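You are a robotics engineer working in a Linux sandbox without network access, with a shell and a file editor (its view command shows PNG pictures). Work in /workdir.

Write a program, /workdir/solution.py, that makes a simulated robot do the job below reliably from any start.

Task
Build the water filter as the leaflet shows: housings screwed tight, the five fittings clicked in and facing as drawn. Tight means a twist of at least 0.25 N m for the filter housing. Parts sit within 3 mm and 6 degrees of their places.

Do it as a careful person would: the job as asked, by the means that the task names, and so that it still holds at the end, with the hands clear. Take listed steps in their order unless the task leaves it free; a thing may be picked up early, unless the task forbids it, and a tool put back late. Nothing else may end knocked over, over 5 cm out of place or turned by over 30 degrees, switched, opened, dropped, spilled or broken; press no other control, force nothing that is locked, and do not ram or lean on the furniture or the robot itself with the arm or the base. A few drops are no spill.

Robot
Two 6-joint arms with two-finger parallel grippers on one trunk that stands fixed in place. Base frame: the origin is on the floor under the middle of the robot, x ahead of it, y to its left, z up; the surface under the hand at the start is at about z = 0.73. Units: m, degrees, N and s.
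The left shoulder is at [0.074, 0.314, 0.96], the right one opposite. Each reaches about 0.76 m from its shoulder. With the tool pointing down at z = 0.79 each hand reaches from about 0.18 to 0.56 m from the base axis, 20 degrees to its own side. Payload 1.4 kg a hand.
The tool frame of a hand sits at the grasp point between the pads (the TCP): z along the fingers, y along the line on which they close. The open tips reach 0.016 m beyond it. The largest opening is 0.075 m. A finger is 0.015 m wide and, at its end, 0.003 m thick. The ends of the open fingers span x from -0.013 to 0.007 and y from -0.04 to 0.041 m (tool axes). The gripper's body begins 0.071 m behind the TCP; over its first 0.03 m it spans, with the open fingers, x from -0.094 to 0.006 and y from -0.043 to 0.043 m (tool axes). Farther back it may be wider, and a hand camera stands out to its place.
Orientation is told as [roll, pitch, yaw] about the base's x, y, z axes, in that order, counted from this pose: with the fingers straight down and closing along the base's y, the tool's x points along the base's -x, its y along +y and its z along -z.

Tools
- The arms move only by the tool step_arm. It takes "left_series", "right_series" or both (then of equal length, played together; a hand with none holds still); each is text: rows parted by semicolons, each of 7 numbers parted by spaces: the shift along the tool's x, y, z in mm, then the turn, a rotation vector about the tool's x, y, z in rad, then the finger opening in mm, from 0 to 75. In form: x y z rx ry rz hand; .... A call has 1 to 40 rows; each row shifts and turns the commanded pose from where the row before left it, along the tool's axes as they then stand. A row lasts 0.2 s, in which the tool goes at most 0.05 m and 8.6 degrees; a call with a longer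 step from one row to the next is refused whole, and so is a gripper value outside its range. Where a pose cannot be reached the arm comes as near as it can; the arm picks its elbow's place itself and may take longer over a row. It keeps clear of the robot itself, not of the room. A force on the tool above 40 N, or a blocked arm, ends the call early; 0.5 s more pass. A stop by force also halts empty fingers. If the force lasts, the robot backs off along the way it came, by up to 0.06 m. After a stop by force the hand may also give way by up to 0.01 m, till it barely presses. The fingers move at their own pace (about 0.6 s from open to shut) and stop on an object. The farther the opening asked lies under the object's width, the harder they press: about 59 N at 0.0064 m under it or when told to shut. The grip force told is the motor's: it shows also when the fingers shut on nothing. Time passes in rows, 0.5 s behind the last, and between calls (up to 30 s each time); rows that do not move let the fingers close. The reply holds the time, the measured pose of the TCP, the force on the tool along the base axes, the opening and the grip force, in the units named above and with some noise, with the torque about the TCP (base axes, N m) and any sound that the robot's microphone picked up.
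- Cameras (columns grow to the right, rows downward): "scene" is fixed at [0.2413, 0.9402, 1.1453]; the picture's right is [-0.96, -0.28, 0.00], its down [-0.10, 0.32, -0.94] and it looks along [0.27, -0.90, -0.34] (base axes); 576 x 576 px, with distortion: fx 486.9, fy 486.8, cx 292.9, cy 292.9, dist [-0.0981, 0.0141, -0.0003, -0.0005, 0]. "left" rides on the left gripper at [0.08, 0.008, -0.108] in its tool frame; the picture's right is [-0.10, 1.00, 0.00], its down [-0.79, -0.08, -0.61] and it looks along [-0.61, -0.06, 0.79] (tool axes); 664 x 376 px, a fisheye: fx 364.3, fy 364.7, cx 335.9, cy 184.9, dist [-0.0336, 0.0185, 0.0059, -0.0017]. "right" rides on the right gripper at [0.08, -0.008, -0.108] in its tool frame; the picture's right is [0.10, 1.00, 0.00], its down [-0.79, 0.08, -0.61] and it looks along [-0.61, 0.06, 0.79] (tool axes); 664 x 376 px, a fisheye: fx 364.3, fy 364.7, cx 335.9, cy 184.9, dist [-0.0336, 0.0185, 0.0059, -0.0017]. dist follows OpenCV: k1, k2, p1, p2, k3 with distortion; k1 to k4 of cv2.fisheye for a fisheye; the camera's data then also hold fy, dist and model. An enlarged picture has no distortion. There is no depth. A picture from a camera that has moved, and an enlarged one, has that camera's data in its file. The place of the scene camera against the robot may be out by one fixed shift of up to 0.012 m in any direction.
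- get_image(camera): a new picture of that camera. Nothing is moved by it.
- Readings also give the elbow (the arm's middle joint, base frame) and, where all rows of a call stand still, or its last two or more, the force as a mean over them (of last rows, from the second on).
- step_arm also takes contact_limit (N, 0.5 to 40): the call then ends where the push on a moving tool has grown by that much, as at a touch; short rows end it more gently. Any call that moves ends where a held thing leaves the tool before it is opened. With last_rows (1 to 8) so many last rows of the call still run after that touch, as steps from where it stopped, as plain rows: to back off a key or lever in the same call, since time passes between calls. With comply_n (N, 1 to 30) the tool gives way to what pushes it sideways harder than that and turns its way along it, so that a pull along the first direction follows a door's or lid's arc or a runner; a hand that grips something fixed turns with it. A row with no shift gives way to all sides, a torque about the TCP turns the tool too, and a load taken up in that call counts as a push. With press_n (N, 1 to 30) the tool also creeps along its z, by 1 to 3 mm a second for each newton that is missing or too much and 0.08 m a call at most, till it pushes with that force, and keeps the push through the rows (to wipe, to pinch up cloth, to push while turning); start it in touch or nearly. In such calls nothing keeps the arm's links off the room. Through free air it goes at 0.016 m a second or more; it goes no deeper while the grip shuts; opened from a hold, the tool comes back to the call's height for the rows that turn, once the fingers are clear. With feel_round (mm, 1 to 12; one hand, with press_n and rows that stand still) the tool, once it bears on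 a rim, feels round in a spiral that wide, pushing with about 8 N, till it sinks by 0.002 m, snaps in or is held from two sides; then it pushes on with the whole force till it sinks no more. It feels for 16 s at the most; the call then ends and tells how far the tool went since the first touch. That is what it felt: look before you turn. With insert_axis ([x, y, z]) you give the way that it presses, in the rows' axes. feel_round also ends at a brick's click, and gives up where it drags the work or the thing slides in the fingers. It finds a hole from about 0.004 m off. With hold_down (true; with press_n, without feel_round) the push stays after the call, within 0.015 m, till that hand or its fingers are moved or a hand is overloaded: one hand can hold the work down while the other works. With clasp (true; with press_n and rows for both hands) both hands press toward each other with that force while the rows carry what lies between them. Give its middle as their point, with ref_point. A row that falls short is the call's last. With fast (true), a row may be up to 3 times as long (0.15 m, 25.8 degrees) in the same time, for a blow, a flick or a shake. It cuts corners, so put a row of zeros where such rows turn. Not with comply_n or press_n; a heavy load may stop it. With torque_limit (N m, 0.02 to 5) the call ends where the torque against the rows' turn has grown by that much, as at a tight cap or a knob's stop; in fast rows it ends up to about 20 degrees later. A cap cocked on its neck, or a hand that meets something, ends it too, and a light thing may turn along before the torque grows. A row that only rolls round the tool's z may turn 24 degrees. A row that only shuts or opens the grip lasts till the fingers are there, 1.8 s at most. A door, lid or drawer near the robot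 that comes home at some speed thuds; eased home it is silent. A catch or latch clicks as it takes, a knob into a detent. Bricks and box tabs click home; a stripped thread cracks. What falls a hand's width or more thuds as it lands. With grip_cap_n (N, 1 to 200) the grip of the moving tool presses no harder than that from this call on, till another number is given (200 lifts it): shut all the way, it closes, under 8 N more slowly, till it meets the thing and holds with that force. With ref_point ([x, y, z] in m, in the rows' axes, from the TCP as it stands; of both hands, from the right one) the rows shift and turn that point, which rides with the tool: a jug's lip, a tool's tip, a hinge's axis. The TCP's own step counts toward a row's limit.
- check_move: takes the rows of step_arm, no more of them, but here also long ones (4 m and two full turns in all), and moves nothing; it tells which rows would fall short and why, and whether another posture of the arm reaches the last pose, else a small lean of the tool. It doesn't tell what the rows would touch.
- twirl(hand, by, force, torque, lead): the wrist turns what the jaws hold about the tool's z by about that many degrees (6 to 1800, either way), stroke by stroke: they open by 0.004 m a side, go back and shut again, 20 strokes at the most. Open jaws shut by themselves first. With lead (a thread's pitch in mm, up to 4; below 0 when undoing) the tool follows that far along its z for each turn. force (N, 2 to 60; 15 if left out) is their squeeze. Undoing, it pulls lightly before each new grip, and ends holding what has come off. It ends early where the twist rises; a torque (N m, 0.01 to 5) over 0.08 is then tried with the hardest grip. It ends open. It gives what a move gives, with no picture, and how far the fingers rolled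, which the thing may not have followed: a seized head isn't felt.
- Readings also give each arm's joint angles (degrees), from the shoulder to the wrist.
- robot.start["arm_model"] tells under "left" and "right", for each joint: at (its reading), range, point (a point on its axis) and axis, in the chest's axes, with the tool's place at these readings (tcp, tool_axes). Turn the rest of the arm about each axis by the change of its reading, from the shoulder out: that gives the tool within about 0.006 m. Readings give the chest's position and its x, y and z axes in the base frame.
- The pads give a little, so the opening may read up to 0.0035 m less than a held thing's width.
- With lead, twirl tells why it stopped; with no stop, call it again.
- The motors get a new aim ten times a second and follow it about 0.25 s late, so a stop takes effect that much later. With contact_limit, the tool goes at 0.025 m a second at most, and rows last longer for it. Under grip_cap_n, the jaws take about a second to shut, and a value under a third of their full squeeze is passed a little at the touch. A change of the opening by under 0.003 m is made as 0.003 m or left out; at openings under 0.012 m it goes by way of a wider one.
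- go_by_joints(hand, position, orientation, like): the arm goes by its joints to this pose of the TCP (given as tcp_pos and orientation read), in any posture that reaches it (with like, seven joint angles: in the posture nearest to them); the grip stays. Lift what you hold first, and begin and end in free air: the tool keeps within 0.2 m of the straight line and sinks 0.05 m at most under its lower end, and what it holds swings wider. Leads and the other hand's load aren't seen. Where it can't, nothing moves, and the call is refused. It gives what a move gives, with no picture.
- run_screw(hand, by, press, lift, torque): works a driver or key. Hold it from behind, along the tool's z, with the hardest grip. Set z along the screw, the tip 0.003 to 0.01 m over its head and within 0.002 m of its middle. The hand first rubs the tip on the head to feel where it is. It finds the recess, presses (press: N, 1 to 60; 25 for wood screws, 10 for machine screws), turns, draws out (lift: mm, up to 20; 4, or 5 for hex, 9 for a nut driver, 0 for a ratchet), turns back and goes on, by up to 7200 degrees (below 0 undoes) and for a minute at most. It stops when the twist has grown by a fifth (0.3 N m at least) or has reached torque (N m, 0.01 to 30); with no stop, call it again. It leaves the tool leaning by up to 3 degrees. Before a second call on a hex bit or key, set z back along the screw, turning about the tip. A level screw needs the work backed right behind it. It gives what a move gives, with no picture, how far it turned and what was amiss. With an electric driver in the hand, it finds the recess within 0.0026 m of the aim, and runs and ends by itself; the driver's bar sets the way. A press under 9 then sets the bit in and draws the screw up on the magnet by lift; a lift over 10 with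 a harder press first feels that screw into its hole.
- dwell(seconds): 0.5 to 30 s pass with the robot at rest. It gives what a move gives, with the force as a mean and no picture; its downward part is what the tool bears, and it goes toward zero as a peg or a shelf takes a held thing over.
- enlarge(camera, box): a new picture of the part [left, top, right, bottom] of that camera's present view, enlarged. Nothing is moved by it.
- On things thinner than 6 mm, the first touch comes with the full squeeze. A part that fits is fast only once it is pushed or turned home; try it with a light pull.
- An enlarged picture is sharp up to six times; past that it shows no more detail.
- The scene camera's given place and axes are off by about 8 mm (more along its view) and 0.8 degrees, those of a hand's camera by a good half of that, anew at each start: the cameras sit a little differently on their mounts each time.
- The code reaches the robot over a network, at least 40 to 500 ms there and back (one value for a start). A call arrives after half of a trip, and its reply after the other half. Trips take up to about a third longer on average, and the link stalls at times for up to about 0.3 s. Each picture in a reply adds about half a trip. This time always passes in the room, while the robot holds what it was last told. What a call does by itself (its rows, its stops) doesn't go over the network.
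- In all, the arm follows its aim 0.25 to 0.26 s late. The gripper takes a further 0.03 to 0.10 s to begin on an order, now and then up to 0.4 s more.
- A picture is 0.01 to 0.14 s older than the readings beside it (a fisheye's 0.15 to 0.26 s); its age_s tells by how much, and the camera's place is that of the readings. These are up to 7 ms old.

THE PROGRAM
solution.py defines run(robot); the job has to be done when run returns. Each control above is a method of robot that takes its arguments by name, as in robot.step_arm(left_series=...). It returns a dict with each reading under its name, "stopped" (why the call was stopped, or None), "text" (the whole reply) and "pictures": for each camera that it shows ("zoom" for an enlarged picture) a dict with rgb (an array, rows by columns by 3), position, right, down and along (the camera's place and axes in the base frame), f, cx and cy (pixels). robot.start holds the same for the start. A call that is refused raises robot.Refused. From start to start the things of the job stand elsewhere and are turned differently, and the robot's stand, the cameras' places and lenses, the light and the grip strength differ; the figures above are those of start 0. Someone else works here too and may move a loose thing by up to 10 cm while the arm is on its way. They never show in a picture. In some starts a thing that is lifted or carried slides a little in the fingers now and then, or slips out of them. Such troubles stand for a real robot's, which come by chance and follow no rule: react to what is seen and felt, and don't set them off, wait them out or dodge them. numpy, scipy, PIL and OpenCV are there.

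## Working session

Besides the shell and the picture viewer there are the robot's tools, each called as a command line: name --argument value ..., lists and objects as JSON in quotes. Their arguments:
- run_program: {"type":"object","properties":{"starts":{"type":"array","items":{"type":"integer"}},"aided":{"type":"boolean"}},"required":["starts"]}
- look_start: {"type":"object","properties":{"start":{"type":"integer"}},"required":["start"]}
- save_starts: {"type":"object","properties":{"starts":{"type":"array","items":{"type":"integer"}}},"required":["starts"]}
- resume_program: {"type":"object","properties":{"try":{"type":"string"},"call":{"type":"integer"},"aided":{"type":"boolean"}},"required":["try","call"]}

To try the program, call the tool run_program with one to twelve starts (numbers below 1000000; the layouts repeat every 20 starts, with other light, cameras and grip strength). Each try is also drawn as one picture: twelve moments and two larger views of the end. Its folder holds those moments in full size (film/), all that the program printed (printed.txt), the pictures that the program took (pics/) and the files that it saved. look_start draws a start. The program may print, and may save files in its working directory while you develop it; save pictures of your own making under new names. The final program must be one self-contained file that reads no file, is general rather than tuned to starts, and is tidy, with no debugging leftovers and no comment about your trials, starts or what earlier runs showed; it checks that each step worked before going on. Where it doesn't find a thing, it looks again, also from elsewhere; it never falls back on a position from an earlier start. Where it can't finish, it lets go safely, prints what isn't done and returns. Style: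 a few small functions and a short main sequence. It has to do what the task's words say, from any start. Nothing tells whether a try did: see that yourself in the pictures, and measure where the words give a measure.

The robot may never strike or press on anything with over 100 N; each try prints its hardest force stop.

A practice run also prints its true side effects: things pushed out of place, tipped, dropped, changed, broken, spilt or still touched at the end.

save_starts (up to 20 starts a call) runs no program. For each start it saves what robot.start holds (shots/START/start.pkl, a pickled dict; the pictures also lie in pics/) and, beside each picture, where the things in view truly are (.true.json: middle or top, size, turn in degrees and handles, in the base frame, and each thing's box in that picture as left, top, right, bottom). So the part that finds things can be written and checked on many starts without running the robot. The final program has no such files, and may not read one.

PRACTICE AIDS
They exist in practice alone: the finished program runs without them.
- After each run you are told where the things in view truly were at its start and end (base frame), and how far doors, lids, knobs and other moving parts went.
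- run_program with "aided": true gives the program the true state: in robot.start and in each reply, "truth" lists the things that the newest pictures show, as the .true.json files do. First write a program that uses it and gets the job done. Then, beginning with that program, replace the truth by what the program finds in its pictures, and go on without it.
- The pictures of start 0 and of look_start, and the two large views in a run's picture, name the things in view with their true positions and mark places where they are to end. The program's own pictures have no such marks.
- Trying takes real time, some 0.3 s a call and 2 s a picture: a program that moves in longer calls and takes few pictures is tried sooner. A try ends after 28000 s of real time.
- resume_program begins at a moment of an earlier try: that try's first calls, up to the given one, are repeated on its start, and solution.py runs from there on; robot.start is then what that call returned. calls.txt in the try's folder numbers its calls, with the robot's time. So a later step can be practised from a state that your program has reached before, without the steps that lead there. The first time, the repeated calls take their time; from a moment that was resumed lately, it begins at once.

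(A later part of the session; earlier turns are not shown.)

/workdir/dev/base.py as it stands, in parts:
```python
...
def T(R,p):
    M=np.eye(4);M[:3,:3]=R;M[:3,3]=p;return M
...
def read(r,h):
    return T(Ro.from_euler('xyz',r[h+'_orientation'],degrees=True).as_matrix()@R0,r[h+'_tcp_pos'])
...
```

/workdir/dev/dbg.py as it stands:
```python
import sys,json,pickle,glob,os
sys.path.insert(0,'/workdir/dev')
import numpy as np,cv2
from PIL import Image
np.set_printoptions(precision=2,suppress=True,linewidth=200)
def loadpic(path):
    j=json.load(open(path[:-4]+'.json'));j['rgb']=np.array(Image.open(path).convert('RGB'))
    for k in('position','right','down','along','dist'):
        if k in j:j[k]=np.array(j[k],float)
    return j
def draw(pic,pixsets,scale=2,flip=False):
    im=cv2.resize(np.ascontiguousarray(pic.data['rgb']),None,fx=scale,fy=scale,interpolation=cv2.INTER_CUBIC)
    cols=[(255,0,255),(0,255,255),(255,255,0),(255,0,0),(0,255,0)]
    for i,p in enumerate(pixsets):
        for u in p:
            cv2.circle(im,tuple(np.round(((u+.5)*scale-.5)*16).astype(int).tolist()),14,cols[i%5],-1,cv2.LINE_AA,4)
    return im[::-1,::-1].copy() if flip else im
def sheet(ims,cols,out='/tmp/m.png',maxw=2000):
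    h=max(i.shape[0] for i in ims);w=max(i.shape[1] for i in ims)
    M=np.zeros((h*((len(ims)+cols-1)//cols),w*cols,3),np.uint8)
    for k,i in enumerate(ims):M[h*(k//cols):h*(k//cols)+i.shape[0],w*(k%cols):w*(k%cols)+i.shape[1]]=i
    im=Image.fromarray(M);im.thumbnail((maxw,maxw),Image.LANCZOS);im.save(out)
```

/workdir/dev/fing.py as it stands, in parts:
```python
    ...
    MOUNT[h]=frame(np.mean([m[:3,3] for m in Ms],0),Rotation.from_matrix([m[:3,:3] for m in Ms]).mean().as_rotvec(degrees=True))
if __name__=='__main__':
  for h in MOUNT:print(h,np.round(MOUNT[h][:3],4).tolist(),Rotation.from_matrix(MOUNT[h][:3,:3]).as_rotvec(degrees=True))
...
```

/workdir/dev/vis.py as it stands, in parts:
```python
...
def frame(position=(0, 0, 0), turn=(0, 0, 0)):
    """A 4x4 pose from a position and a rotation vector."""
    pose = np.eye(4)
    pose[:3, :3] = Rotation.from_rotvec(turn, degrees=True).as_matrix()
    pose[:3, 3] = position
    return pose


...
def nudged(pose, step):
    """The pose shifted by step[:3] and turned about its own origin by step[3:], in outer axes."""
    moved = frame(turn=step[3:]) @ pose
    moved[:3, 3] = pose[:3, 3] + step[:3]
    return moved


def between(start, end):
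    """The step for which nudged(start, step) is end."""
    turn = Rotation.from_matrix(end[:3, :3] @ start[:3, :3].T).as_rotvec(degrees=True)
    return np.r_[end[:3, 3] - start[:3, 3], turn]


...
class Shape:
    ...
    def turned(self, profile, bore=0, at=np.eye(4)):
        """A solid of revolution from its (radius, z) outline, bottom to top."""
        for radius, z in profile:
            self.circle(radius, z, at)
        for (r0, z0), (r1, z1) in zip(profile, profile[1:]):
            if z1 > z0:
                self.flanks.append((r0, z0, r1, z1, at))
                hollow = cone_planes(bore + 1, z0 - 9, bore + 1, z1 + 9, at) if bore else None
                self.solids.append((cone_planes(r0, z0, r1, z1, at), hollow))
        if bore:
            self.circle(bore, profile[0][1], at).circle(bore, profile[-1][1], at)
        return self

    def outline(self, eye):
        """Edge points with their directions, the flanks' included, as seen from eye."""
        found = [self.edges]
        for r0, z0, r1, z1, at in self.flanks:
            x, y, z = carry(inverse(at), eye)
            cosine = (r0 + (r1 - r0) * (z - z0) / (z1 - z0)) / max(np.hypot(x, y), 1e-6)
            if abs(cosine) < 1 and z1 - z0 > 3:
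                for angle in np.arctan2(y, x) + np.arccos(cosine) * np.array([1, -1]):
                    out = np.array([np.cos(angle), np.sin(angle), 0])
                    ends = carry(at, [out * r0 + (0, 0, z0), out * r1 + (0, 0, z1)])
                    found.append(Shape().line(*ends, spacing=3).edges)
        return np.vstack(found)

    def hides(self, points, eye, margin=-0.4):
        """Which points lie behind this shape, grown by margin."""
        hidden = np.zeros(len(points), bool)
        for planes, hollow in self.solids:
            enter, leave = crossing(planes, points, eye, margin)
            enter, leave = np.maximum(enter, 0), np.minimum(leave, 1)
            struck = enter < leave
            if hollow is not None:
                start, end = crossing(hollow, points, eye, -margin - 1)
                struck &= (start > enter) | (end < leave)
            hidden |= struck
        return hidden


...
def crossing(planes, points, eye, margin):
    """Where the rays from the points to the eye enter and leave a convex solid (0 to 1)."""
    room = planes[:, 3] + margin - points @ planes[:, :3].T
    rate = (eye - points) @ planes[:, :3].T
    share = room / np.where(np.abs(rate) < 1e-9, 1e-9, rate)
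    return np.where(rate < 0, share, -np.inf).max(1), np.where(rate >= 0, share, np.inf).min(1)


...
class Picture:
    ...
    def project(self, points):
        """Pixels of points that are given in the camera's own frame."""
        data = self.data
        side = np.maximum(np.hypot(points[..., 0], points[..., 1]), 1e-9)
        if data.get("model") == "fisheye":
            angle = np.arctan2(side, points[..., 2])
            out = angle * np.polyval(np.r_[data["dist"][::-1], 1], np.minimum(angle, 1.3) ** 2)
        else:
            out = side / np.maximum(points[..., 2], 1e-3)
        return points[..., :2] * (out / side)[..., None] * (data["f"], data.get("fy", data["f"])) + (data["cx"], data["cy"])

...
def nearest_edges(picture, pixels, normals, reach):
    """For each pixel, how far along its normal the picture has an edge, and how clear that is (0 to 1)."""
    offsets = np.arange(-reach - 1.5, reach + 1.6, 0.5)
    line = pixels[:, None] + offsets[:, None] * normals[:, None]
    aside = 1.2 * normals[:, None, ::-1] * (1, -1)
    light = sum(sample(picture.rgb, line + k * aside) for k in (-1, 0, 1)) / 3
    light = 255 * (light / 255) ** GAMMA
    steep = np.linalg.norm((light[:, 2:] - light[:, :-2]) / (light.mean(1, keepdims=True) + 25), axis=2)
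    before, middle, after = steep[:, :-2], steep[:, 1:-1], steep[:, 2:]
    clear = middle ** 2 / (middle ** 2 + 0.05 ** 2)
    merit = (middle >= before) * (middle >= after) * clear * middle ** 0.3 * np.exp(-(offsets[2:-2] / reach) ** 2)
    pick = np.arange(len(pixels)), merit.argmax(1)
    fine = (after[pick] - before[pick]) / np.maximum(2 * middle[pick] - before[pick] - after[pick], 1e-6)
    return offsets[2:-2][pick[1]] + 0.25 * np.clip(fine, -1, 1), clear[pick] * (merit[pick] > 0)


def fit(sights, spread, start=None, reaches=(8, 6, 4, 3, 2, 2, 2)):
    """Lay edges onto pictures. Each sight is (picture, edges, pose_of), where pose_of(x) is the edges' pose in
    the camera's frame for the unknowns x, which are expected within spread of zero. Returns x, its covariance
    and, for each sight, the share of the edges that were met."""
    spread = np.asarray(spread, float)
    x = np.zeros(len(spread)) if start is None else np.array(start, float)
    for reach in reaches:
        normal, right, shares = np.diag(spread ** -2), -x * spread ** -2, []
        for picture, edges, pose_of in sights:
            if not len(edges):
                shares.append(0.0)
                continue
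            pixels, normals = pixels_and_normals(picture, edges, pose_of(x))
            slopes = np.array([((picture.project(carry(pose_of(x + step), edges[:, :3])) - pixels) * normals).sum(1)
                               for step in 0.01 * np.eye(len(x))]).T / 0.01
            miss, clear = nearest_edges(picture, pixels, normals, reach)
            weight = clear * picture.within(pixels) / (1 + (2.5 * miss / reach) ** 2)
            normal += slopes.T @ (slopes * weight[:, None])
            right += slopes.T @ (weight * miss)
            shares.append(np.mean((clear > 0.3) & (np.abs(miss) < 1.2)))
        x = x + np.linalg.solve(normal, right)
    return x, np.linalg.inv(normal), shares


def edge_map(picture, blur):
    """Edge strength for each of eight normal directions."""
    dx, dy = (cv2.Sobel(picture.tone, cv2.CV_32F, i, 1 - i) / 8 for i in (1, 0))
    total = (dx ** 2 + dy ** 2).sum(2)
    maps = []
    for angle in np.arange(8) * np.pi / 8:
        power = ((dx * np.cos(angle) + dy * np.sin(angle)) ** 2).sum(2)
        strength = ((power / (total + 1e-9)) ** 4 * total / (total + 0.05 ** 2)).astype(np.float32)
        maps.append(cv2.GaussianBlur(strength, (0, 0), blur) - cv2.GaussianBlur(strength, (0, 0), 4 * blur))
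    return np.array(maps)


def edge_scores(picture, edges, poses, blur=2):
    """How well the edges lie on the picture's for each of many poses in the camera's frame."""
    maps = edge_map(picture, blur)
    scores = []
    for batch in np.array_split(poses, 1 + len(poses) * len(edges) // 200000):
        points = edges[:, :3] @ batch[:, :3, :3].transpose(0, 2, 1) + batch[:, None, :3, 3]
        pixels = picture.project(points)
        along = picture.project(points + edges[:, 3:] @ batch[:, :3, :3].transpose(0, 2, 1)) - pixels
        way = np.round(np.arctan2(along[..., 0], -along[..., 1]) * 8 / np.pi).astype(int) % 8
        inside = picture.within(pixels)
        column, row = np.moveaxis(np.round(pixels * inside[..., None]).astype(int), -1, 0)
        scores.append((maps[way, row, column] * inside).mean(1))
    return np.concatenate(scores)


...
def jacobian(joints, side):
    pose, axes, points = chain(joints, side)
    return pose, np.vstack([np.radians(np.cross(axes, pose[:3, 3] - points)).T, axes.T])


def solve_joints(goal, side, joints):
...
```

View /tmp/m.png

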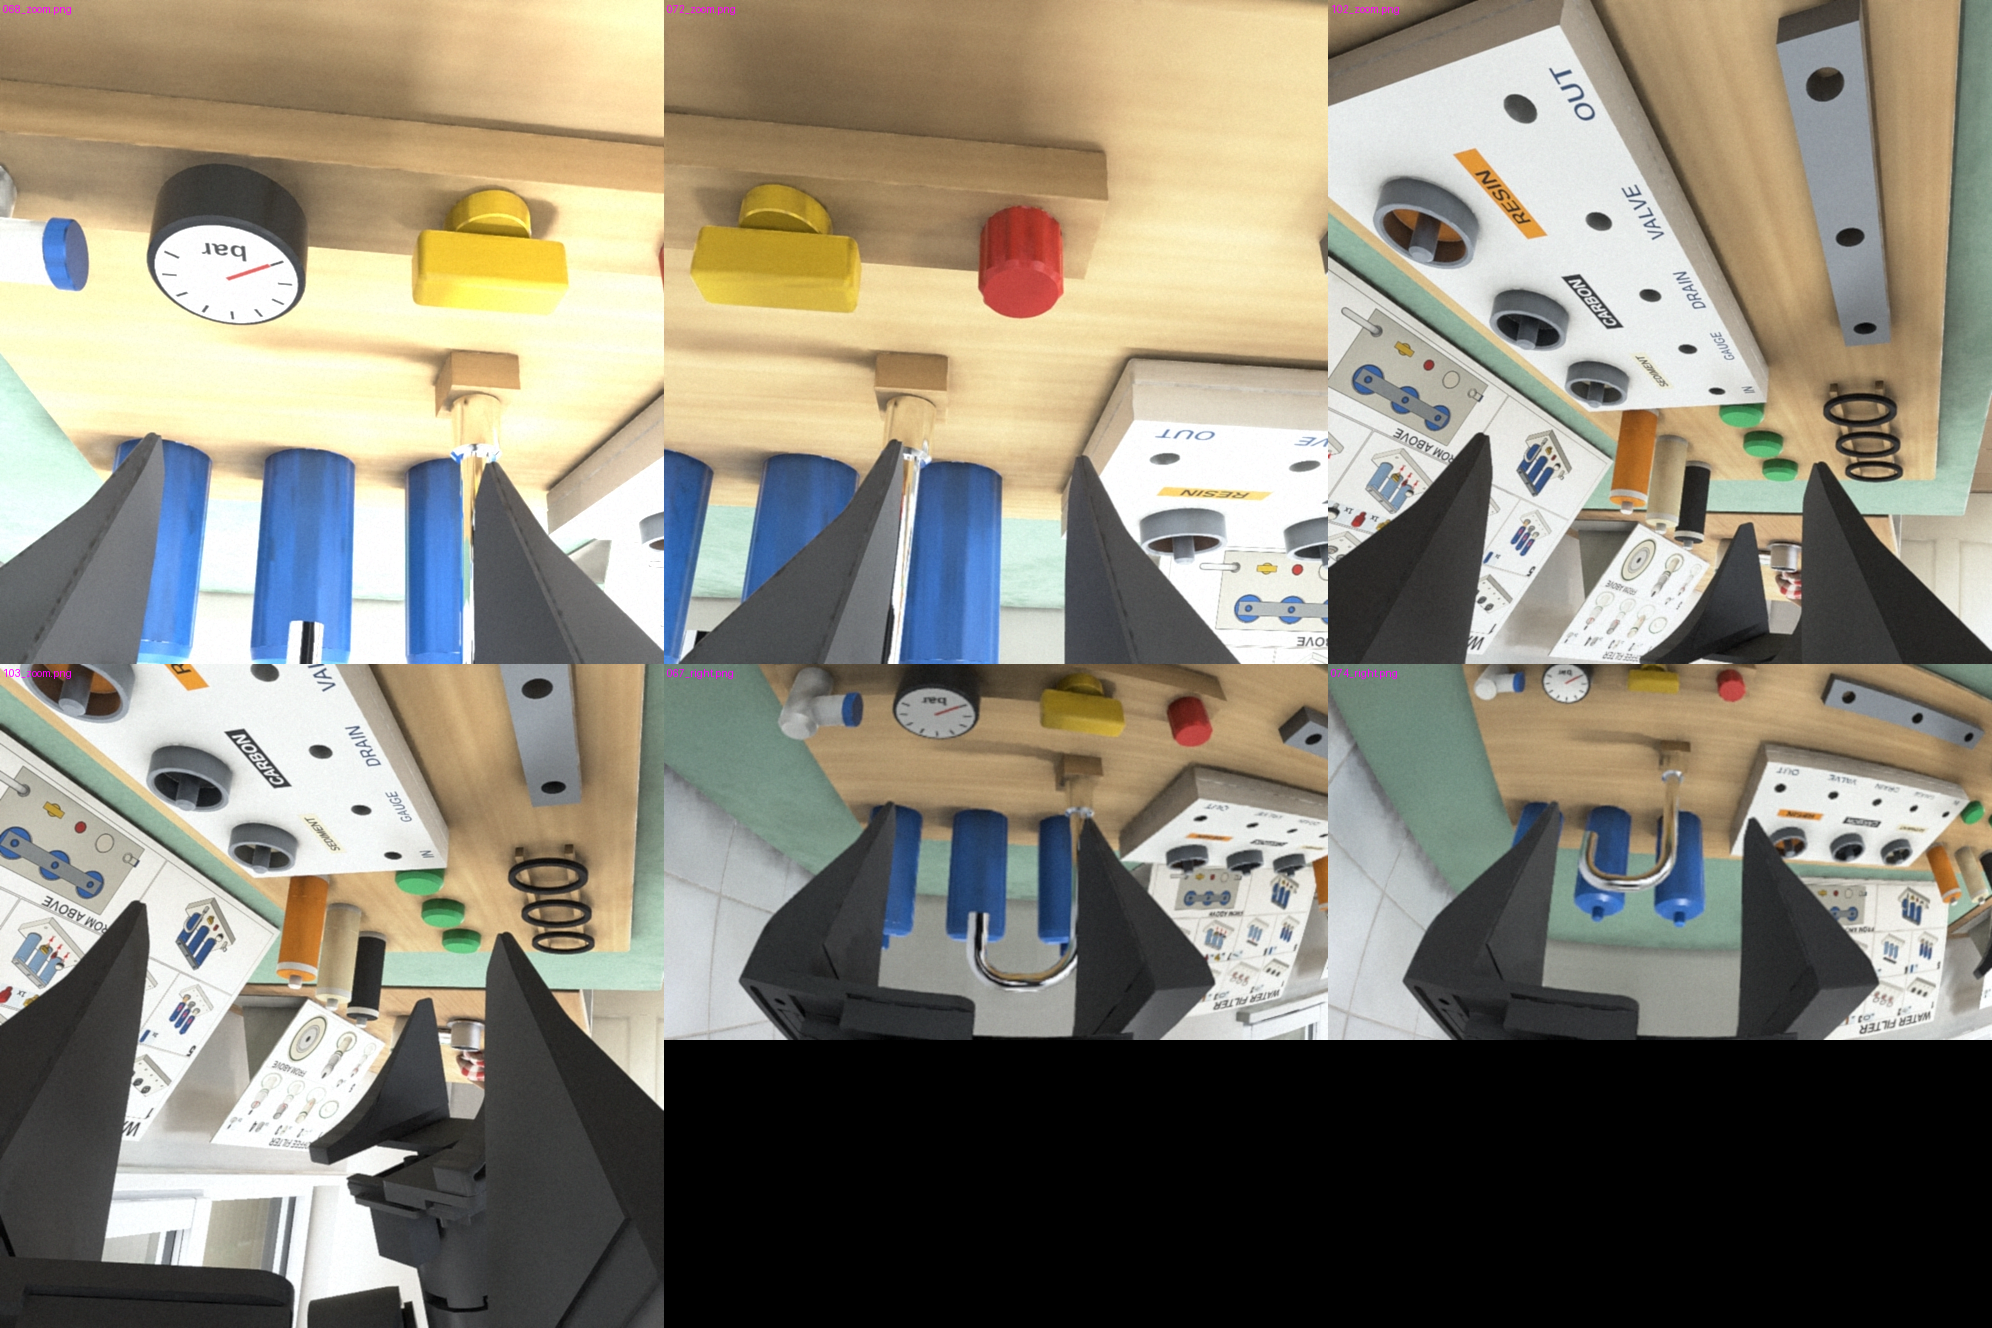

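View /tmp/m2.png

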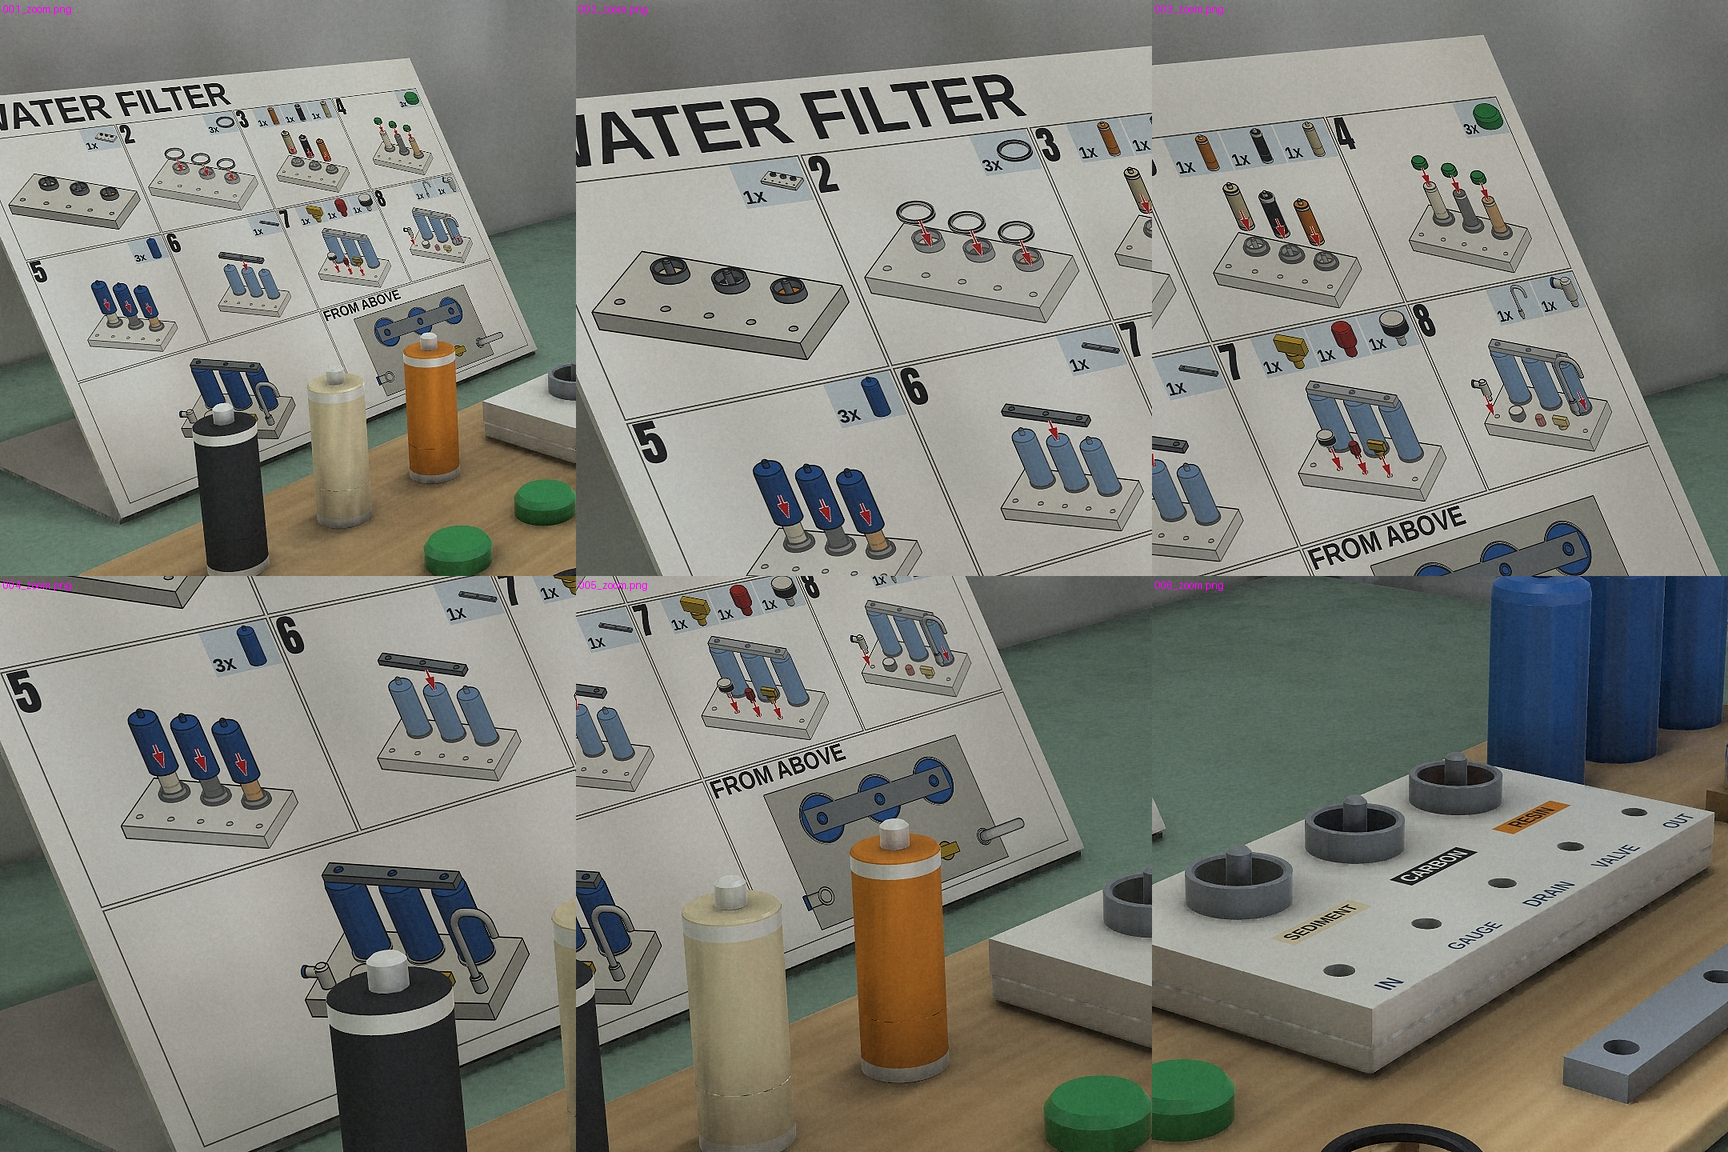

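```bash
cd /workdir && export OMP_NUM_THREADS=1 OPENBLAS_NUM_THREADS=1 && cat > /tmp/k.py <<'E'
import sys;sys.path.insert(0,'/workdir/dev')
from dbg import *
from vis import *
def tcp_of(r,h):
    t=np.eye(4);t[:3,:3]=Rotation.from_euler('xyz',r[h+'_orientation'],degrees=True).as_matrix()@np.diag([-1,1,-1]);t[:3,3]=np.array(r[h+'_tcp_pos'])*1000;return t
for run in('005_start0','006_start1','006_start4'):
    D=pickle.load(open(f'runs/{run}/log.pkl','rb'));L=[e for e in D['log'] if 'pic' in e]
    if run=='006_start4':print(L[3]['r'])
    for h in('left','right'):
        side=1 if h=='left' else -1;A=[];B=[]
        for e in L:
            if e['h']!=h:continue
            r=e['r'];q=np.delete(r[h+'_joint angles'],2);q=solve_joints(tcp_of(r,h),side,q);C=e['cmd'].copy();C[:3,3]*=1000
            qc=solve_joints(C,side,q);_,J=jacobian(q,side)
            F=np.array(r.get(h+'_mean force',r[h+'_ft_force']));M=np.array(r[h+'_moment'])
            tau=np.degrees(J[:3]).T@F/1000+J[3:].T@M
            if q[2]>35:A.append(np.radians(qc-q));B.append(tau)
        A=np.array(A);B=np.array(B)
        print(run,h,len(A),'kp',np.array([np.polyfit(A[:,j],B[:,j],1)[0] for j in range(6)]),'corr',np.array([np.corrcoef(A[:,j],B[:,j])[0,1] for j in range(6)]),'sd tau',B.std(0))
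E
python3 /tmp/k.py
```

```text
005_start0 left 13 kp [ -24.62   61.85 -154.09   87.07    0.45   -1.66] corr [-0.46  0.75 -0.86  0.38  0.03 -0.16] sd tau [0.27 1.26 2.39 1.93 0.08 0.07]
005_start0 right 10 kp [ -54.86   -9.63 -112.52   20.75   -8.45   -4.36] corr [-0.93 -0.12 -0.93  0.21 -0.78 -0.67] sd tau [0.73 1.55 2.14 1.59 0.21 0.11]
006_start1 left 29 kp [ -16.7    45.81 -107.94   90.29   -0.86   -1.99] corr [-0.37  0.84 -0.77  0.56 -0.09 -0.12] sd tau [0.17 0.87 1.88 1.57 0.07 0.09]
006_start1 right 16 kp [-34.78  -9.46   7.78 -13.77   2.47  -2.73] corr [-0.89 -0.22  0.15 -0.39  0.29 -0.53] sd tau [0.23 0.59 1.22 0.91 0.09 0.06]
{'stopped': None, 'text': "clock: 11.0\nleft_tcp_pos: [0.4979, 0.0577, 0.8839]\nleft_orientation: [0.0, -19.7, -24.2]\nleft_ft_force: [-5.6, 3.1, -0.3]\nleft_mean force: [-6.47, 3.93, -1.23]\nleft_moment: [0.02, 0.03, 0.07]\nleft_width: 0.0499\nleft_finger_force: 0.1\nleft_joint angles: [29.1, 45.9, 0.0, 62.2, 52.3, 91.7, 4.6]\nleft_elbow: [0.2429, 0.198, 1.1441]\nright_tcp_pos: [0.2936, -0.417, 1.0153]\nright_orientation: [-0.6, 0.0, -0.2]\nright_ft_force: [0.2, -0.3, 0.0]\nright_mean force: [-0.15, 0.14, -0.18]\nright_moment: [0.02, -0.01, -0.01]\nright_width: 0.0749\nright_finger_force: 0.1\nright_joint angles: [-22.6, 6.6, 0.0, 89.6, 83.6, 90.5, -22.4]\nright_elbow: [0.1069, -0.3188, 1.2222]\nleft joints allow a turn about the tool's z of: [120.0, -110.0]\nchest position: [-0.0, 0.0001, 0.9598]\nchest axes: [[1.0, 0.0, 0.0], [0.0, 1.0, 0.0], [0.0, 0.0, 1.0]]", 'clock': 11.0, 'left_tcp_pos': [0.4979, 0.0577, 0.8839], 'left_orientation': [0.0, -19.7, -24.2], 'left_ft_force': [-5.6, 3.1, -0.3], 'left_mean force': [-6.47, 3.93, -1.23], 'left_moment': [0.02, 0.03, 0.07], 'left_width': 0.0499, 'left_finger_force': 0.1, 'left_joint angles':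 [29.1, 45.9, 0.0, 62.2, 52.3, 91.7, 4.6], 'left_elbow': [0.2429, 0.198, 1.1441], 'right_tcp_pos': [0.2936, -0.417, 1.0153], 'right_orientation': [-0.6, 0.0, -0.2], 'right_ft_force': [0.2, -0.3, 0.0], 'right_mean force': [-0.15, 0.14, -0.18], 'right_moment': [0.02, -0.01, -0.01], 'right_width': 0.0749, 'right_finger_force': 0.1, 'right_joint angles': [-22.6, 6.6, 0.0, 89.6, 83.6, 90.5, -22.4], 'right_elbow': [0.1069, -0.3188, 1.2222], "left joints allow a turn about the tool's z of": [120.0, -110.0], 'chest position': [-0.0, 0.0001, 0.9598], 'chest axes': [[1.0, 0.0, 0.0], [0.0, 1.0, 0.0], [0.0, 0.0, 1.0]], 'pictures': {}}
006_start4 left 29 kp [ -27.27   57.84 -101.28   52.43   -3.47    0.19] corr [-0.57  0.81 -0.65  0.39 -0.26  0.01] sd tau [0.17 1.   1.99 1.64 0.07 0.1 ]
006_start4 right 16 kp [-33.64 -19.42  12.44 -16.38   4.94  -2.86] corr [-0.89 -0.47  0.24 -0.59  0.51 -0.54] sd tau [0.21 0.59 1.11 0.82 0.07 0.07]
```

```bash
cd /workdir && export OMP_NUM_THREADS=1 OPENBLAS_NUM_THREADS=1 && ls /tmp/*.pkl && cp /tmp/cal2.pkl /tmp/mounts.pkl dev/ && cat > /tmp/k.py <<'E'
import sys;sys.path.insert(0,'/workdir/dev')
from dbg import *
from vis import *
V=pickle.load(open('/tmp/cal2.pkl','rb'))
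print(V[0].keys())
for i,v in enumerate(V):
    if v['h']=='right':print(i,v['run'],v['pose'][:3,3],v['pose'][:3,2],np.sqrt(np.diag(v['C'])))
E
python3 /tmp/k.py; cat dev/cal1.py
```

```text
/tmp/G.pkl
/tmp/cal1.pkl
/tmp/cal2.pkl
/tmp/mounts.pkl
dict_keys(['run', 'k', 'h', 'e', 'pose', 'told', 'tcp', 'C', 'sh', 'mount'])
13 005_start0 [ 301.26 -299.54 1080.4 ] [ 0.69  0.03 -0.72] [0.49 0.34 0.33 0.04 0.07 0.04]
14 005_start0 [ 315.4  -261.89  959.12] [ 0.62  0.03 -0.78] [0.39 0.4  0.28 0.05 0.07 0.05]
15 005_start0 [ 295.97 -203.4  1033.58] [ 0.75  0.02 -0.66] [0.34 0.25 0.31 0.03 0.07 0.03]
16 005_start0 [ 369.68 -235.54 1007.06] [ 0.9   0.02 -0.44] [0.32 0.25 0.29 0.03 0.08 0.04]
17 005_start0 [ 467.97 -234.72  977.79] [ 0.91  0.02 -0.42] [0.26 0.22 0.23 0.04 0.1  0.05]
18 005_start0 [ 386.12 -148.05 1018.86] [ 0.84  0.31 -0.45] [0.24 0.13 0.21 0.02 0.06 0.02]
19 005_start0 [451.21 -93.57 953.24] [ 0.81  0.38 -0.44] [0.17 0.1  0.14 0.02 0.05 0.02]
20 005_start0 [ 255.58 -101.69 1091.34] [ 0.69 -0.   -0.72] [0.31 0.24 0.3  0.02 0.05 0.02]
47 006_start1 [ 265.64 -253.22 1106.1 ] [ 0.65  0.04 -0.76] [0.49 0.3  0.39 0.03 0.08 0.03]
48 006_start1 [ 263.26 -242.79  889.53] [ 0.94  0.04 -0.33] [0.25 0.32 0.28 0.02 0.05 0.05]
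49 006_start1 [ 260.21 -155.79  885.2 ] [ 0.94  0.05 -0.34] [0.11 0.19 0.24 0.02 0.04 0.03]
50 006_start1 [ 252.25 -198.83 1028.28] [ 0.82  0.03 -0.57] [0.31 0.25 0.33 0.03 0.06 0.03]
51 006_start1 [ 370.07 -199.28 1008.01] [ 0.94  0.05 -0.34] [0.33 0.24 0.33 0.03 0.09 0.04]
52 006_start1 [ 382.17 -142.59 1020.18] [ 0.87  0.35 -0.35] [0.27 0.15 0.23 0.02 0.06 0.02]
53 006_start1 [430.84 -87.03 945.49] [ 0.87  0.42 -0.26] [0.2  0.14 0.17 0.02 0.06 0.02]
54 006_start1 [401.98 -42.84 936.67] [ 0.71  0.35 -0.61] [0.14 0.11 0.14 0.02 0.04 0.02]
55 006_start1 [359.15  -5.85 888.27] [ 0.94  0.03 -0.35] [0.08 0.11 0.18 0.02 0.05 0.02]
56 006_start1 [300.58 -47.41 962.59] [ 0.78  0.06 -0.62] [0.16 0.15 0.23 0.02 0.05 0.02]
57 006_start1 [ 245.33  -97.54 1079.51] [ 0.78  0.05 -0.62] [0.3  0.25 0.3  0.02 0.05 0.02]
58 006_start1 [ 342.82 -213.65  974.9 ] [ 0.4   0.88 -0.26] [0.28 0.16 0.27 0.03 0.05 0.03]
60 006_start1 [ 341.47 -212.71  975.11] [ 0.41  0.87 -0.27] [0.27 0.16 0.25 0.02 0.05 0.03]
62 006_start1 [ 341.58 -212.99  974.92] [ 0.41  0.87 -0.27] [0.27 0.15 0.24 0.02 0.04 0.03]
87 006_start4 [ 260.74 -254.82 1099.93] [ 0.65  0.08 -0.75] [0.4  0.25 0.34 0.02 0.06 0.02]
88 006_start4 [ 262.41 -243.65  884.91] [ 0.95  0.07 -0.31] [0.21 0.28 0.24 0.02 0.05 0.04]
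89 006_start4 [ 259.37 -153.01  881.96] [ 0.94  0.08 -0.32] [0.1  0.17 0.21 0.02 0.04 0.02]
90 006_start4 [ 249.49 -198.49 1022.19] [ 0.82  0.06 -0.57] [0.27 0.22 0.3  0.02 0.05 0.03]
91 006_start4 [ 368.63 -199.46 1000.66] [ 0.94  0.08 -0.33] [0.31 0.23 0.32 0.03 0.09 0.03]
92 006_start4 [ 454.67 -221.22 1051.6 ] [ 0.46  0.57 -0.68] [0.32 0.15 0.2  0.03 0.06 0.02]
93 006_start4 [ 379.56 -144.92 1008.76] [ 0.86  0.36 -0.35] [0.24 0.14 0.21 0.02 0.06 0.02]
94 006_start4 [430.42 -86.11 942.44] [ 0.87  0.44 -0.24] [0.19 0.13 0.16 0.02 0.05 0.02]
95 006_start4 [405.16 -40.45 941.48] [ 0.71  0.38 -0.59] [0.14 0.1  0.13 0.02 0.04 0.02]
96 006_start4 [359.64  -5.49 886.66] [ 0.94  0.05 -0.34] [0.08 0.11 0.17 0.01 0.05 0.02]
97 006_start4 [291.32 -37.56 924.21] [ 0.71  0.37 -0.6 ] [0.1  0.14 0.19 0.02 0.04 0.02]
98 006_start4 [297.88 -45.4  956.27] [ 0.79  0.08 -0.61] [0.14 0.14 0.2  0.02 0.04 0.02]
99 006_start4 [ 325.81 -109.15  967.27] [ 0.55  0.53 -0.64] [0.17 0.15 0.21 0.02 0.04 0.02]
100 006_start4 [ 242.66  -95.35 1072.98] [ 0.78  0.07 -0.62] [0.27 0.23 0.28 0.02 0.05 0.02]
101 006_start4 [ 344.67 -213.57  960.59] [ 0.39  0.9  -0.21] [0.3  0.18 0.3  0.03 0.05 0.03]
102 006_start4 [ 341.31 -210.76  969.37] [ 0.39  0.89 -0.23] [0.25 0.14 0.23 0.02 0.04 0.03]
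103 006_start4 [ 341.2  -211.    969.11] [ 0.39  0.89 -0.23] [0.24 0.14 0.22 0.02 0.04 0.03]
105 006_start4 [ 341.35 -211.29  968.7 ] [ 0.39  0.89 -0.23] [0.25 0.14 0.23 0.02 0.04 0.03]
from dbg import *
from geo import *
import time
def tcp_of(r,h):
    t=np.eye(4);t[:3,:3]=Rotation.from_euler('xyz',r[h+'_orientation'],degrees=True).as_matrix()@np.diag([-1,1,-1]);t[:3,3]=np.array(r[h+'_tcp_pos'])*1000;return t
FM={}
def fingermask(p):
    return None
sc=scene(G);out=[]
for run in('005_start0','006_start1','006_start4'):
    D=pickle.load(open(f'runs/{run}/log.pkl','rb'));L=[e for e in D['log'] if 'pic' in e]
    corr={'left':np.eye(4),'right':np.eye(4)}
    for k,e in enumerate(L):
        h=e['h'];p=Picture(e['pic']);p.pose=p.told@corr[h];E=world_edges(p,sc)
        if len(E)<300: continue
        first=np.allclose(corr[h],np.eye(4))
        R=7 if first else 3
        grid=np.array([(a,b,c) for a in np.arange(-R,R+.1,.7) for b in np.arange(-R,R+.1,.7) for c in ((-4,-2,0,2,4) if first else (-1.5,0,1.5))])
        poses=np.array([inverse(p.pose@frame(turn=g)) for g in grid])
        sco=edge_scores(p,E[::3],poses,3);p.pose=inverse(poses[sco.argmax()])
        for it in range(2):
            E=world_edges(p,sc);P=p.pose
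            x,C,sh=fit([(p,E,lambda x:inverse(nudged(P,x)))],[10,10,10,3,3,3],reaches=(12,10,8,6,4,3,2,2) if it==0 else (4,3,2,2));p.pose=nudged(P,x)
        if sh[0]>.5:
            corr[h]=inverse(p.told)@p.pose
            out.append(dict(run=run,k=k,h=h,e=e,pose=p.pose,told=p.told,tcp=tcp_of(e['r'],h),C=C,sh=sh[0]))
        else: print('bad',run,k,h,sh)
pickle.dump(out,open('/tmp/cal1.pkl','wb'));print(len(out))
```

```bash
mkdir -p /workdir/src && cd /workdir && cat > src/s1.py <<'E'
"""Build the water filter of the leaflet. Lengths are in mm, angles in degrees, forces in N.

The arms' readings are some millimetres and degrees out, so each hand finds its true place by laying a model of
the filter's base onto its camera's pictures. Parts are found, and measured in the grip, in the same way.
"""
import itertools

import cv2
import numpy as np
from scipy.spatial import ConvexHull
from scipy.spatial.transform import Rotation


class Trouble(Exception):
    """A step did not work."""


# ---------------------------------------------------------------- poses


def frame(position=(0, 0, 0), turn=(0, 0, 0)):
    """A 4x4 pose from a position and a rotation vector."""
    pose = np.eye(4)
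    pose[:3, :3] = cv2.Rodrigues(np.radians(np.asarray(turn, float)))[0]
    pose[:3, 3] = position
    return pose


def carry(pose, points):
    return np.asarray(points, float) @ pose[:3, :3].T + pose[:3, 3]


def inverse(pose):
    return np.linalg.inv(pose)


def nudged(pose, step):
    """The pose shifted by step[:3] and turned about its own origin by step[3:], in outer axes."""
    moved = frame(turn=step[3:]) @ pose
    moved[:3, 3] = pose[:3, 3] + step[:3]
    return moved


def raised(pose, height):
    return frame((0, 0, height)) @ pose


def between(start, end):
    """The step for which nudged(start, step) is end."""
    turn = Rotation.from_matrix(end[:3, :3] @ start[:3, :3].T).as_rotvec(degrees=True)
    return np.r_[end[:3, 3] - start[:3, 3], turn]


def slopes_of(function, x, step=0.01):
    """How the pose function(x) moves with each entry of x."""
    pose = function(x)
    return np.array([between(pose, function(x + step * unit)) for unit in np.eye(len(x))]).T / step


# ---------------------------------------------------------------- shapes


class Shape:
    """The edges that a thing shows, and the convex solids with which it hides and meets others."""

    def __init__(self):
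        self.edges = np.zeros((0, 6))
        self.flanks = []
        self.solids = []

    def line(self, a, b, spacing=4):
        a, b = np.array(a, float), np.array(b, float)
        length = np.linalg.norm(b - a)
        count = max(1, int(length / spacing))
        points = a + np.outer((np.arange(count) + 0.5) / count, b - a)
        self.edges = np.vstack([self.edges, np.hstack([points, np.tile((b - a) / length, (count, 1))])])
        return self

    def loop(self, corners, spacing=4):
        for a, b in zip(corners, np.roll(corners, 1, axis=0)):
            self.line(a, b, spacing)
        return self

    def circle(self, radius, z, at=np.eye(4)):
        angle = np.linspace(0, 2 * np.pi, int(np.clip(2 * radius, 16, 48)), endpoint=False)
        c, s, zero = np.cos(angle), np.sin(angle), 0 * angle
        points = carry(at, np.c_[radius * c, radius * s, zero + z])
        self.edges = np.vstack([self.edges, np.hstack([points, np.c_[-s, c, zero] @ at[:3, :3].T])])
        return self

    def lump(self, corners):
        """A solid round these corners, without edges to look for."""
        self.solids.append((np.unique(ConvexHull(corners).equations.round(6), axis=0) * (1, 1, 1, -1), None))
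        return self

    def box(self, low, high, spacing=4):
        (x0, y0, z0), (x1, y1, z1) = low, high
        plan = [(x0, y0), (x1, y0), (x1, y1), (x0, y1)]
        for z in (z0, z1):
            self.loop([(x, y, z) for x, y in plan], spacing)
        for x, y in plan:
            self.line((x, y, z0), (x, y, z1), spacing)
        return self.lump(corners_of(low, high))

    def turned(self, profile, bore=0, at=np.eye(4), rims=True):
        """A solid of revolution from its (radius, z) outline, bottom to top."""
        for radius, z in profile * rims:
            self.circle(radius, z, at)
        for (r0, z0), (r1, z1) in zip(profile, profile[1:]):
            if z1 > z0:
                self.flanks.append((r0, z0, r1, z1, at))
                hollow = cone_planes(bore + 1, z0 - 9, bore + 1, z1 + 9, at) if bore else None
                self.solids.append((cone_planes(r0, z0, r1, z1, at), hollow))
        if bore:
            self.circle(bore, profile[0][1], at).circle(bore, profile[-1][1], at)
        return self

    def outline(self, eye):
        """Edge points with their directions, the flanks' included, as seen from eye."""
        found = [self.edges]
        for r0, z0, r1, z1, at in self.flanks:
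            x, y, z = carry(inverse(at), eye)
            cosine = (r0 + (r1 - r0) * (z - z0) / (z1 - z0)) / max(np.hypot(x, y), 1e-6)
            if abs(cosine) < 1 and z1 - z0 > 3:
                for angle in np.arctan2(y, x) + np.arccos(cosine) * np.array([1, -1]):
                    out = np.array([np.cos(angle), np.sin(angle), 0])
                    ends = carry(at, [out * r0 + (0, 0, z0), out * r1 + (0, 0, z1)])
                    found.append(Shape().line(*ends, spacing=3).edges)
        return np.vstack(found)

    def hides(self, points, eye, margin=-0.4):
        """Which points lie behind this shape, grown by margin."""
        hidden = np.zeros(len(points), bool)
        for planes, hollow in self.solids:
            enter, leave = crossing(planes, points, eye, margin)
            enter, leave = np.maximum(enter, 0), np.minimum(leave, 1)
            struck = enter < leave
            if hollow is not None:
                start, end = crossing(hollow, points, eye, -margin - 1)
                struck &= (start > enter) | (end < leave)
            hidden |= struck
        return hidden

    def distance(self, points):
        """Roughly how far the nearest of the points lies outside this shape."""
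        return min((points @ planes[:, :3].T - planes[:, 3]).max(1).min() for planes, _ in self.solids)


def corners_of(low, high):
    return np.array(list(itertools.product(*zip(low, high))), float)


def cone_planes(r0, z0, r1, z1, at):
    angle = np.linspace(0, 2 * np.pi, 24, endpoint=False)
    slope = (r1 - r0) / (z1 - z0)
    sides = np.c_[np.cos(angle), np.sin(angle), np.full(24, -slope), np.full(24, r0 - slope * z0)]
    planes = np.vstack([sides / np.hypot(1, slope), [0, 0, 1, z1], [0, 0, -1, -z0]])
    normals = planes[:, :3] @ at[:3, :3].T
    return np.c_[normals, planes[:, 3] + normals @ at[:3, 3]]


def crossing(planes, points, eye, margin):
    """Where the rays from the points to the eye enter and leave a convex solid (0 to 1)."""
    room = planes[:, 3] + margin - points @ planes[:, :3].T
    rate = (eye - points) @ planes[:, :3].T
    share = room / np.where(np.abs(rate) < 1e-9, 1e-9, rate)
    return np.where(rate < 0, share, -np.inf).max(1), np.where(rate >= 0, share, np.inf).min(1)


# ---------------------------------------------------------------- pictures

GAMMA = 1.8


class Picture:
    def __init__(self, data, pose):
        self.data, self.pose = data, pose
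        self.rgb = cv2.GaussianBlur(np.asarray(data["rgb"], np.float32), (0, 0), 0.7)

    def project(self, points):
        """Pixels of points that are given in the camera's own frame."""
        data = self.data
        side = np.maximum(np.hypot(points[..., 0], points[..., 1]), 1e-9)
        if data.get("model") == "fisheye":
            angle = np.arctan2(side, points[..., 2])
            out = angle * np.polyval(np.r_[data["dist"][::-1], 1], np.minimum(angle, 1.3) ** 2)
        else:
            out = side / np.maximum(points[..., 2], 1e-3)
        focus = data["f"], data.get("fy", data["f"])
        return points[..., :2] * (out / side)[..., None] * focus + (data["cx"], data["cy"])

    def within(self, pixels, border=3):
        return np.all((pixels > border) & (pixels < np.array(self.rgb.shape[1::-1]) - 1 - border), axis=-1)

    def sample(self, pixels):
        flat = pixels.reshape(len(pixels), -1, 2).astype(np.float32)
        values = cv2.remap(self.rgb, flat[..., 0], flat[..., 1], cv2.INTER_LINEAR, borderMode=cv2.BORDER_REPLICATE)
        return values.reshape(pixels.shape[:-1] + (3,))

    def visible(self, shape, pose, blockers=()):
        """The edges that the shape shows at this pose, in its own frame; blockers are (shape, pose, margin)."""
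        eye = self.pose[:3, 3]
        edges = shape.outline(carry(inverse(pose), eye))
        edges = edges[self.within(self.project(carry(inverse(self.pose) @ pose, edges[:, :3])))]
        for other, place, margin in [(shape, pose, -0.4), *blockers]:
            into = inverse(place)
            edges = edges[~other.hides(carry(into @ pose, edges[:, :3]), carry(into, eye), margin)]
        return edges


def pixels_and_normals(picture, edges, pose):
    pixels = picture.project(carry(pose, edges[:, :3]))
    along = picture.project(carry(pose, edges[:, :3] + 0.1 * edges[:, 3:])) - pixels
    along /= np.maximum(np.linalg.norm(along, axis=1, keepdims=True), 1e-9)
    return pixels, along[:, ::-1] * (-1, 1)


def nearest_edges(picture, pixels, normals, reach):
    """For each pixel, how far along its normal the picture has an edge, and how clear that is (0 to 1)."""
    offsets = np.arange(-reach - 1.5, reach + 1.6, 0.5)
    line = pixels[:, None] + offsets[:, None] * normals[:, None]
    aside = 1.2 * normals[:, None, ::-1] * (1, -1)
    light = sum(picture.sample(line + k * aside) for k in (-1, 0, 1)) / 3
    light = 255 * (light / 255) ** GAMMA
    steep = np.linalg.norm((light[:, 2:] - light[:, :-2]) / (light.mean(1, keepdims=True) + 25), axis=2)
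    before, middle, after = steep[:, :-2], steep[:, 1:-1], steep[:, 2:]
    clear = middle ** 2 / (middle ** 2 + 0.05 ** 2)
    merit = (middle >= before) * (middle >= after) * clear * middle ** 0.3 * np.exp(-(offsets[2:-2] / reach) ** 2)
    pick = np.arange(len(pixels)), merit.argmax(1)
    fine = (after[pick] - before[pick]) / np.maximum(2 * middle[pick] - before[pick] - after[pick], 1e-6)
    return offsets[2:-2][pick[1]] + 0.25 * np.clip(fine, -1, 1), clear[pick] * (merit[pick] > 0)


def fit(sights, doubt, start=None, reaches=(8, 6, 4, 3, 2, 2, 2)):
    """Lay edges onto pictures. Each sight is (picture, edges, pose_of), where pose_of(x) is the edges' pose in
    the camera's frame for the unknowns x, which are expected round zero with the covariance doubt.
    Returns x, its covariance and the share of the edges that were met."""
    belief = np.linalg.inv(doubt)
    x = np.zeros(len(doubt)) if start is None else np.array(start, float)
    for reach in reaches:
        normal, right, met = belief.copy(), -belief @ x, [0]
        for picture, edges, pose_of in sights:
            if len(edges):
                pixels, normals = pixels_and_normals(picture, edges, pose_of(x))
                moved = [picture.project(carry(pose_of(x + step), edges[:, :3])) for step in 0.01 * np.eye(len(x))]
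                slopes = ((moved - pixels) * normals).sum(2).T / 0.01
                miss, clear = nearest_edges(picture, pixels, normals, reach)
                weight = clear * picture.within(pixels) / (1 + (2.5 * miss / reach) ** 2)
                normal += slopes.T @ (slopes * weight[:, None])
                right += slopes.T @ (weight * miss)
                met.extend((clear > 0.3) & (np.abs(miss) < 1.2))
        x = x + np.linalg.solve(normal, right)
    return x, np.linalg.inv(normal), np.mean(met)


def edge_maps(picture, blur):
    """Edge strength for each of eight normal directions."""
    dx, dy = (cv2.Sobel(np.log(picture.rgb + 25), cv2.CV_32F, i, 1 - i) / 8 for i in (1, 0))
    total = (dx ** 2 + dy ** 2).sum(2)
    maps = []
    for angle in np.arange(8) * np.pi / 8:
        power = ((dx * np.cos(angle) + dy * np.sin(angle)) ** 2).sum(2)
        strength = ((power / (total + 1e-9)) ** 4 * total / (total + 0.05 ** 2)).astype(np.float32)
        maps.append(cv2.GaussianBlur(strength, (0, 0), blur) - cv2.GaussianBlur(strength, (0, 0), 4 * blur))
    return np.array(maps)


def edge_scores(picture, edges, poses, blur=2):
    """How well the edges lie on the picture's for each of many poses in the camera's frame."""
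    maps, scores = edge_maps(picture, blur), []
    for batch in np.array_split(poses, 1 + len(poses) * len(edges) // 200000):
        points = edges[:, :3] @ batch[:, :3, :3].transpose(0, 2, 1) + batch[:, None, :3, 3]
        pixels = picture.project(points)
        along = picture.project(points + edges[:, 3:] @ batch[:, :3, :3].transpose(0, 2, 1)) - pixels
        way = np.round(np.arctan2(along[..., 0], -along[..., 1]) * 8 / np.pi).astype(int) % 8
        inside = picture.within(pixels)
        column, row = np.moveaxis(np.round(pixels * inside[..., None]).astype(int), -1, 0)
        scores.append((maps[way, row, column] * inside).mean(1))
    return np.concatenate(scores)


def grid(*ranges):
    """All combinations of steps, each range given as (extent to either side, spacing)."""
    return np.array(list(itertools.product(*(np.arange(-(e // s), e // s + 1) * s for e, s in ranges))), float)


E
cat > /tmp/fit1.py <<'E'
import sys;sys.path.insert(0,'/workdir/dev')
from dbg import *
exec(open('/workdir/src/s1.py').read())
V=pickle.load(open('/workdir/dev/cal2.pkl','rb'))
def told(d):
    t=np.eye(4);t[:3]=np.c_[d['right'],d['down'],d['along'],np.multiply(d['position'],1000)];t[:3,:3]=Rotation.from_matrix(t[:3,:3]).as_matrix();return t
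P=[Picture(V[i]['e']['pic'],V[i]['pose']) for i in(88,89,48,49,90,50,14,91,92)]
for run,a,b in(('006_start4',88,89),('006_start1',48,49)):
    Z=[e['zoom'] for e in pickle.load(open(f'runs/{run}/log.pkl','rb'))['log'] if 'zoom' in e]
    for z,i in zip(Z,(a,b)):P.append(Picture(z,V[i]['pose']@inverse(told(V[i]['e']['pic']))@told(z)))
def bend(s,path,r):
    for a,b in zip(path,path[1:]):
        d=np.subtract(b,a);s.turned([(r,0),(r,np.linalg.norm(d))],0,frame(a,(np.degrees(np.arctan2(-d[1],d[2])),0,0)),False)
    return s
G=dict(X=385,dr=11,dh=20,dz=0,gr=19,g0=10,g1=26,gd=17.5,vr=10,v0=9,vx=6,vy=19,v1=12,v2=27,er=10,eh=34,ez=24,en=7,e1=21,e2=28,eb=8,tb=10,th=25,tr=5.5,tz=100,tR=32,te=94,TX=478,TY=-175,dy=-140,vY=-200,gy=-265,ey=-330,dt=10,et=9)
def scene(g):
    g=type('g',(),g);o=[]
    o.append((Shape().turned([(g.dr,g.dz),(g.dr,g.dh-1),(g.dt,g.dh)]),frame((g.X,g.dy,759))))
    o.append((Shape().turned([(g.gr,g.g0),(g.gr,g.g1)]).circle(g.gd,g.g1),frame((g.X,g.gy,759))))
    o.append((Shape().turned([(g.vr,0),(g.vr,g.v0)]).box((-g.vx,-g.vy,g.v1),(g.vx,g.vy,g.v2),2.5),frame((g.X,g.vY,759))))
    o.append((Shape().turned([(g.er,0),(g.er,g.eh-1),(g.et,g.eh)]).turned([(g.en,10),(g.en,g.e1),(g.eb,g.e1),(g.eb,g.e2)],0,frame((0,0,g.ez),(-90,0,0))),frame((g.X,g.ey,759))))
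    a=np.radians(np.arange(0,181,22.5));path=[(0,0,g.th)]+[(0,-g.tR+g.tR*np.cos(t),g.tz+g.tR*np.sin(t)) for t in a]+[(0,-2*g.tR,g.te)]
    o.append((bend(Shape().turned([(g.tb,0),(g.tb,g.th)]),path,g.tr),frame((g.TX,g.TY,759))))
    return o
def show(g,idx,cols=2,sc=1.5):
    ims=[]
    for i in idx:
        p=P[i];ims.append(draw(p,[p.project(carry(inverse(p.pose)@q,p.visible(s,q)[:,:3])) for s,q in scene(g)],sc if i>8 else 2))
    sheet(ims,cols)
if __name__=='__main__':show(G,[9,10,0,4])
E
export OMP_NUM_THREADS=1; python3 /tmp/fit1.py
```

```text
(no output)
```

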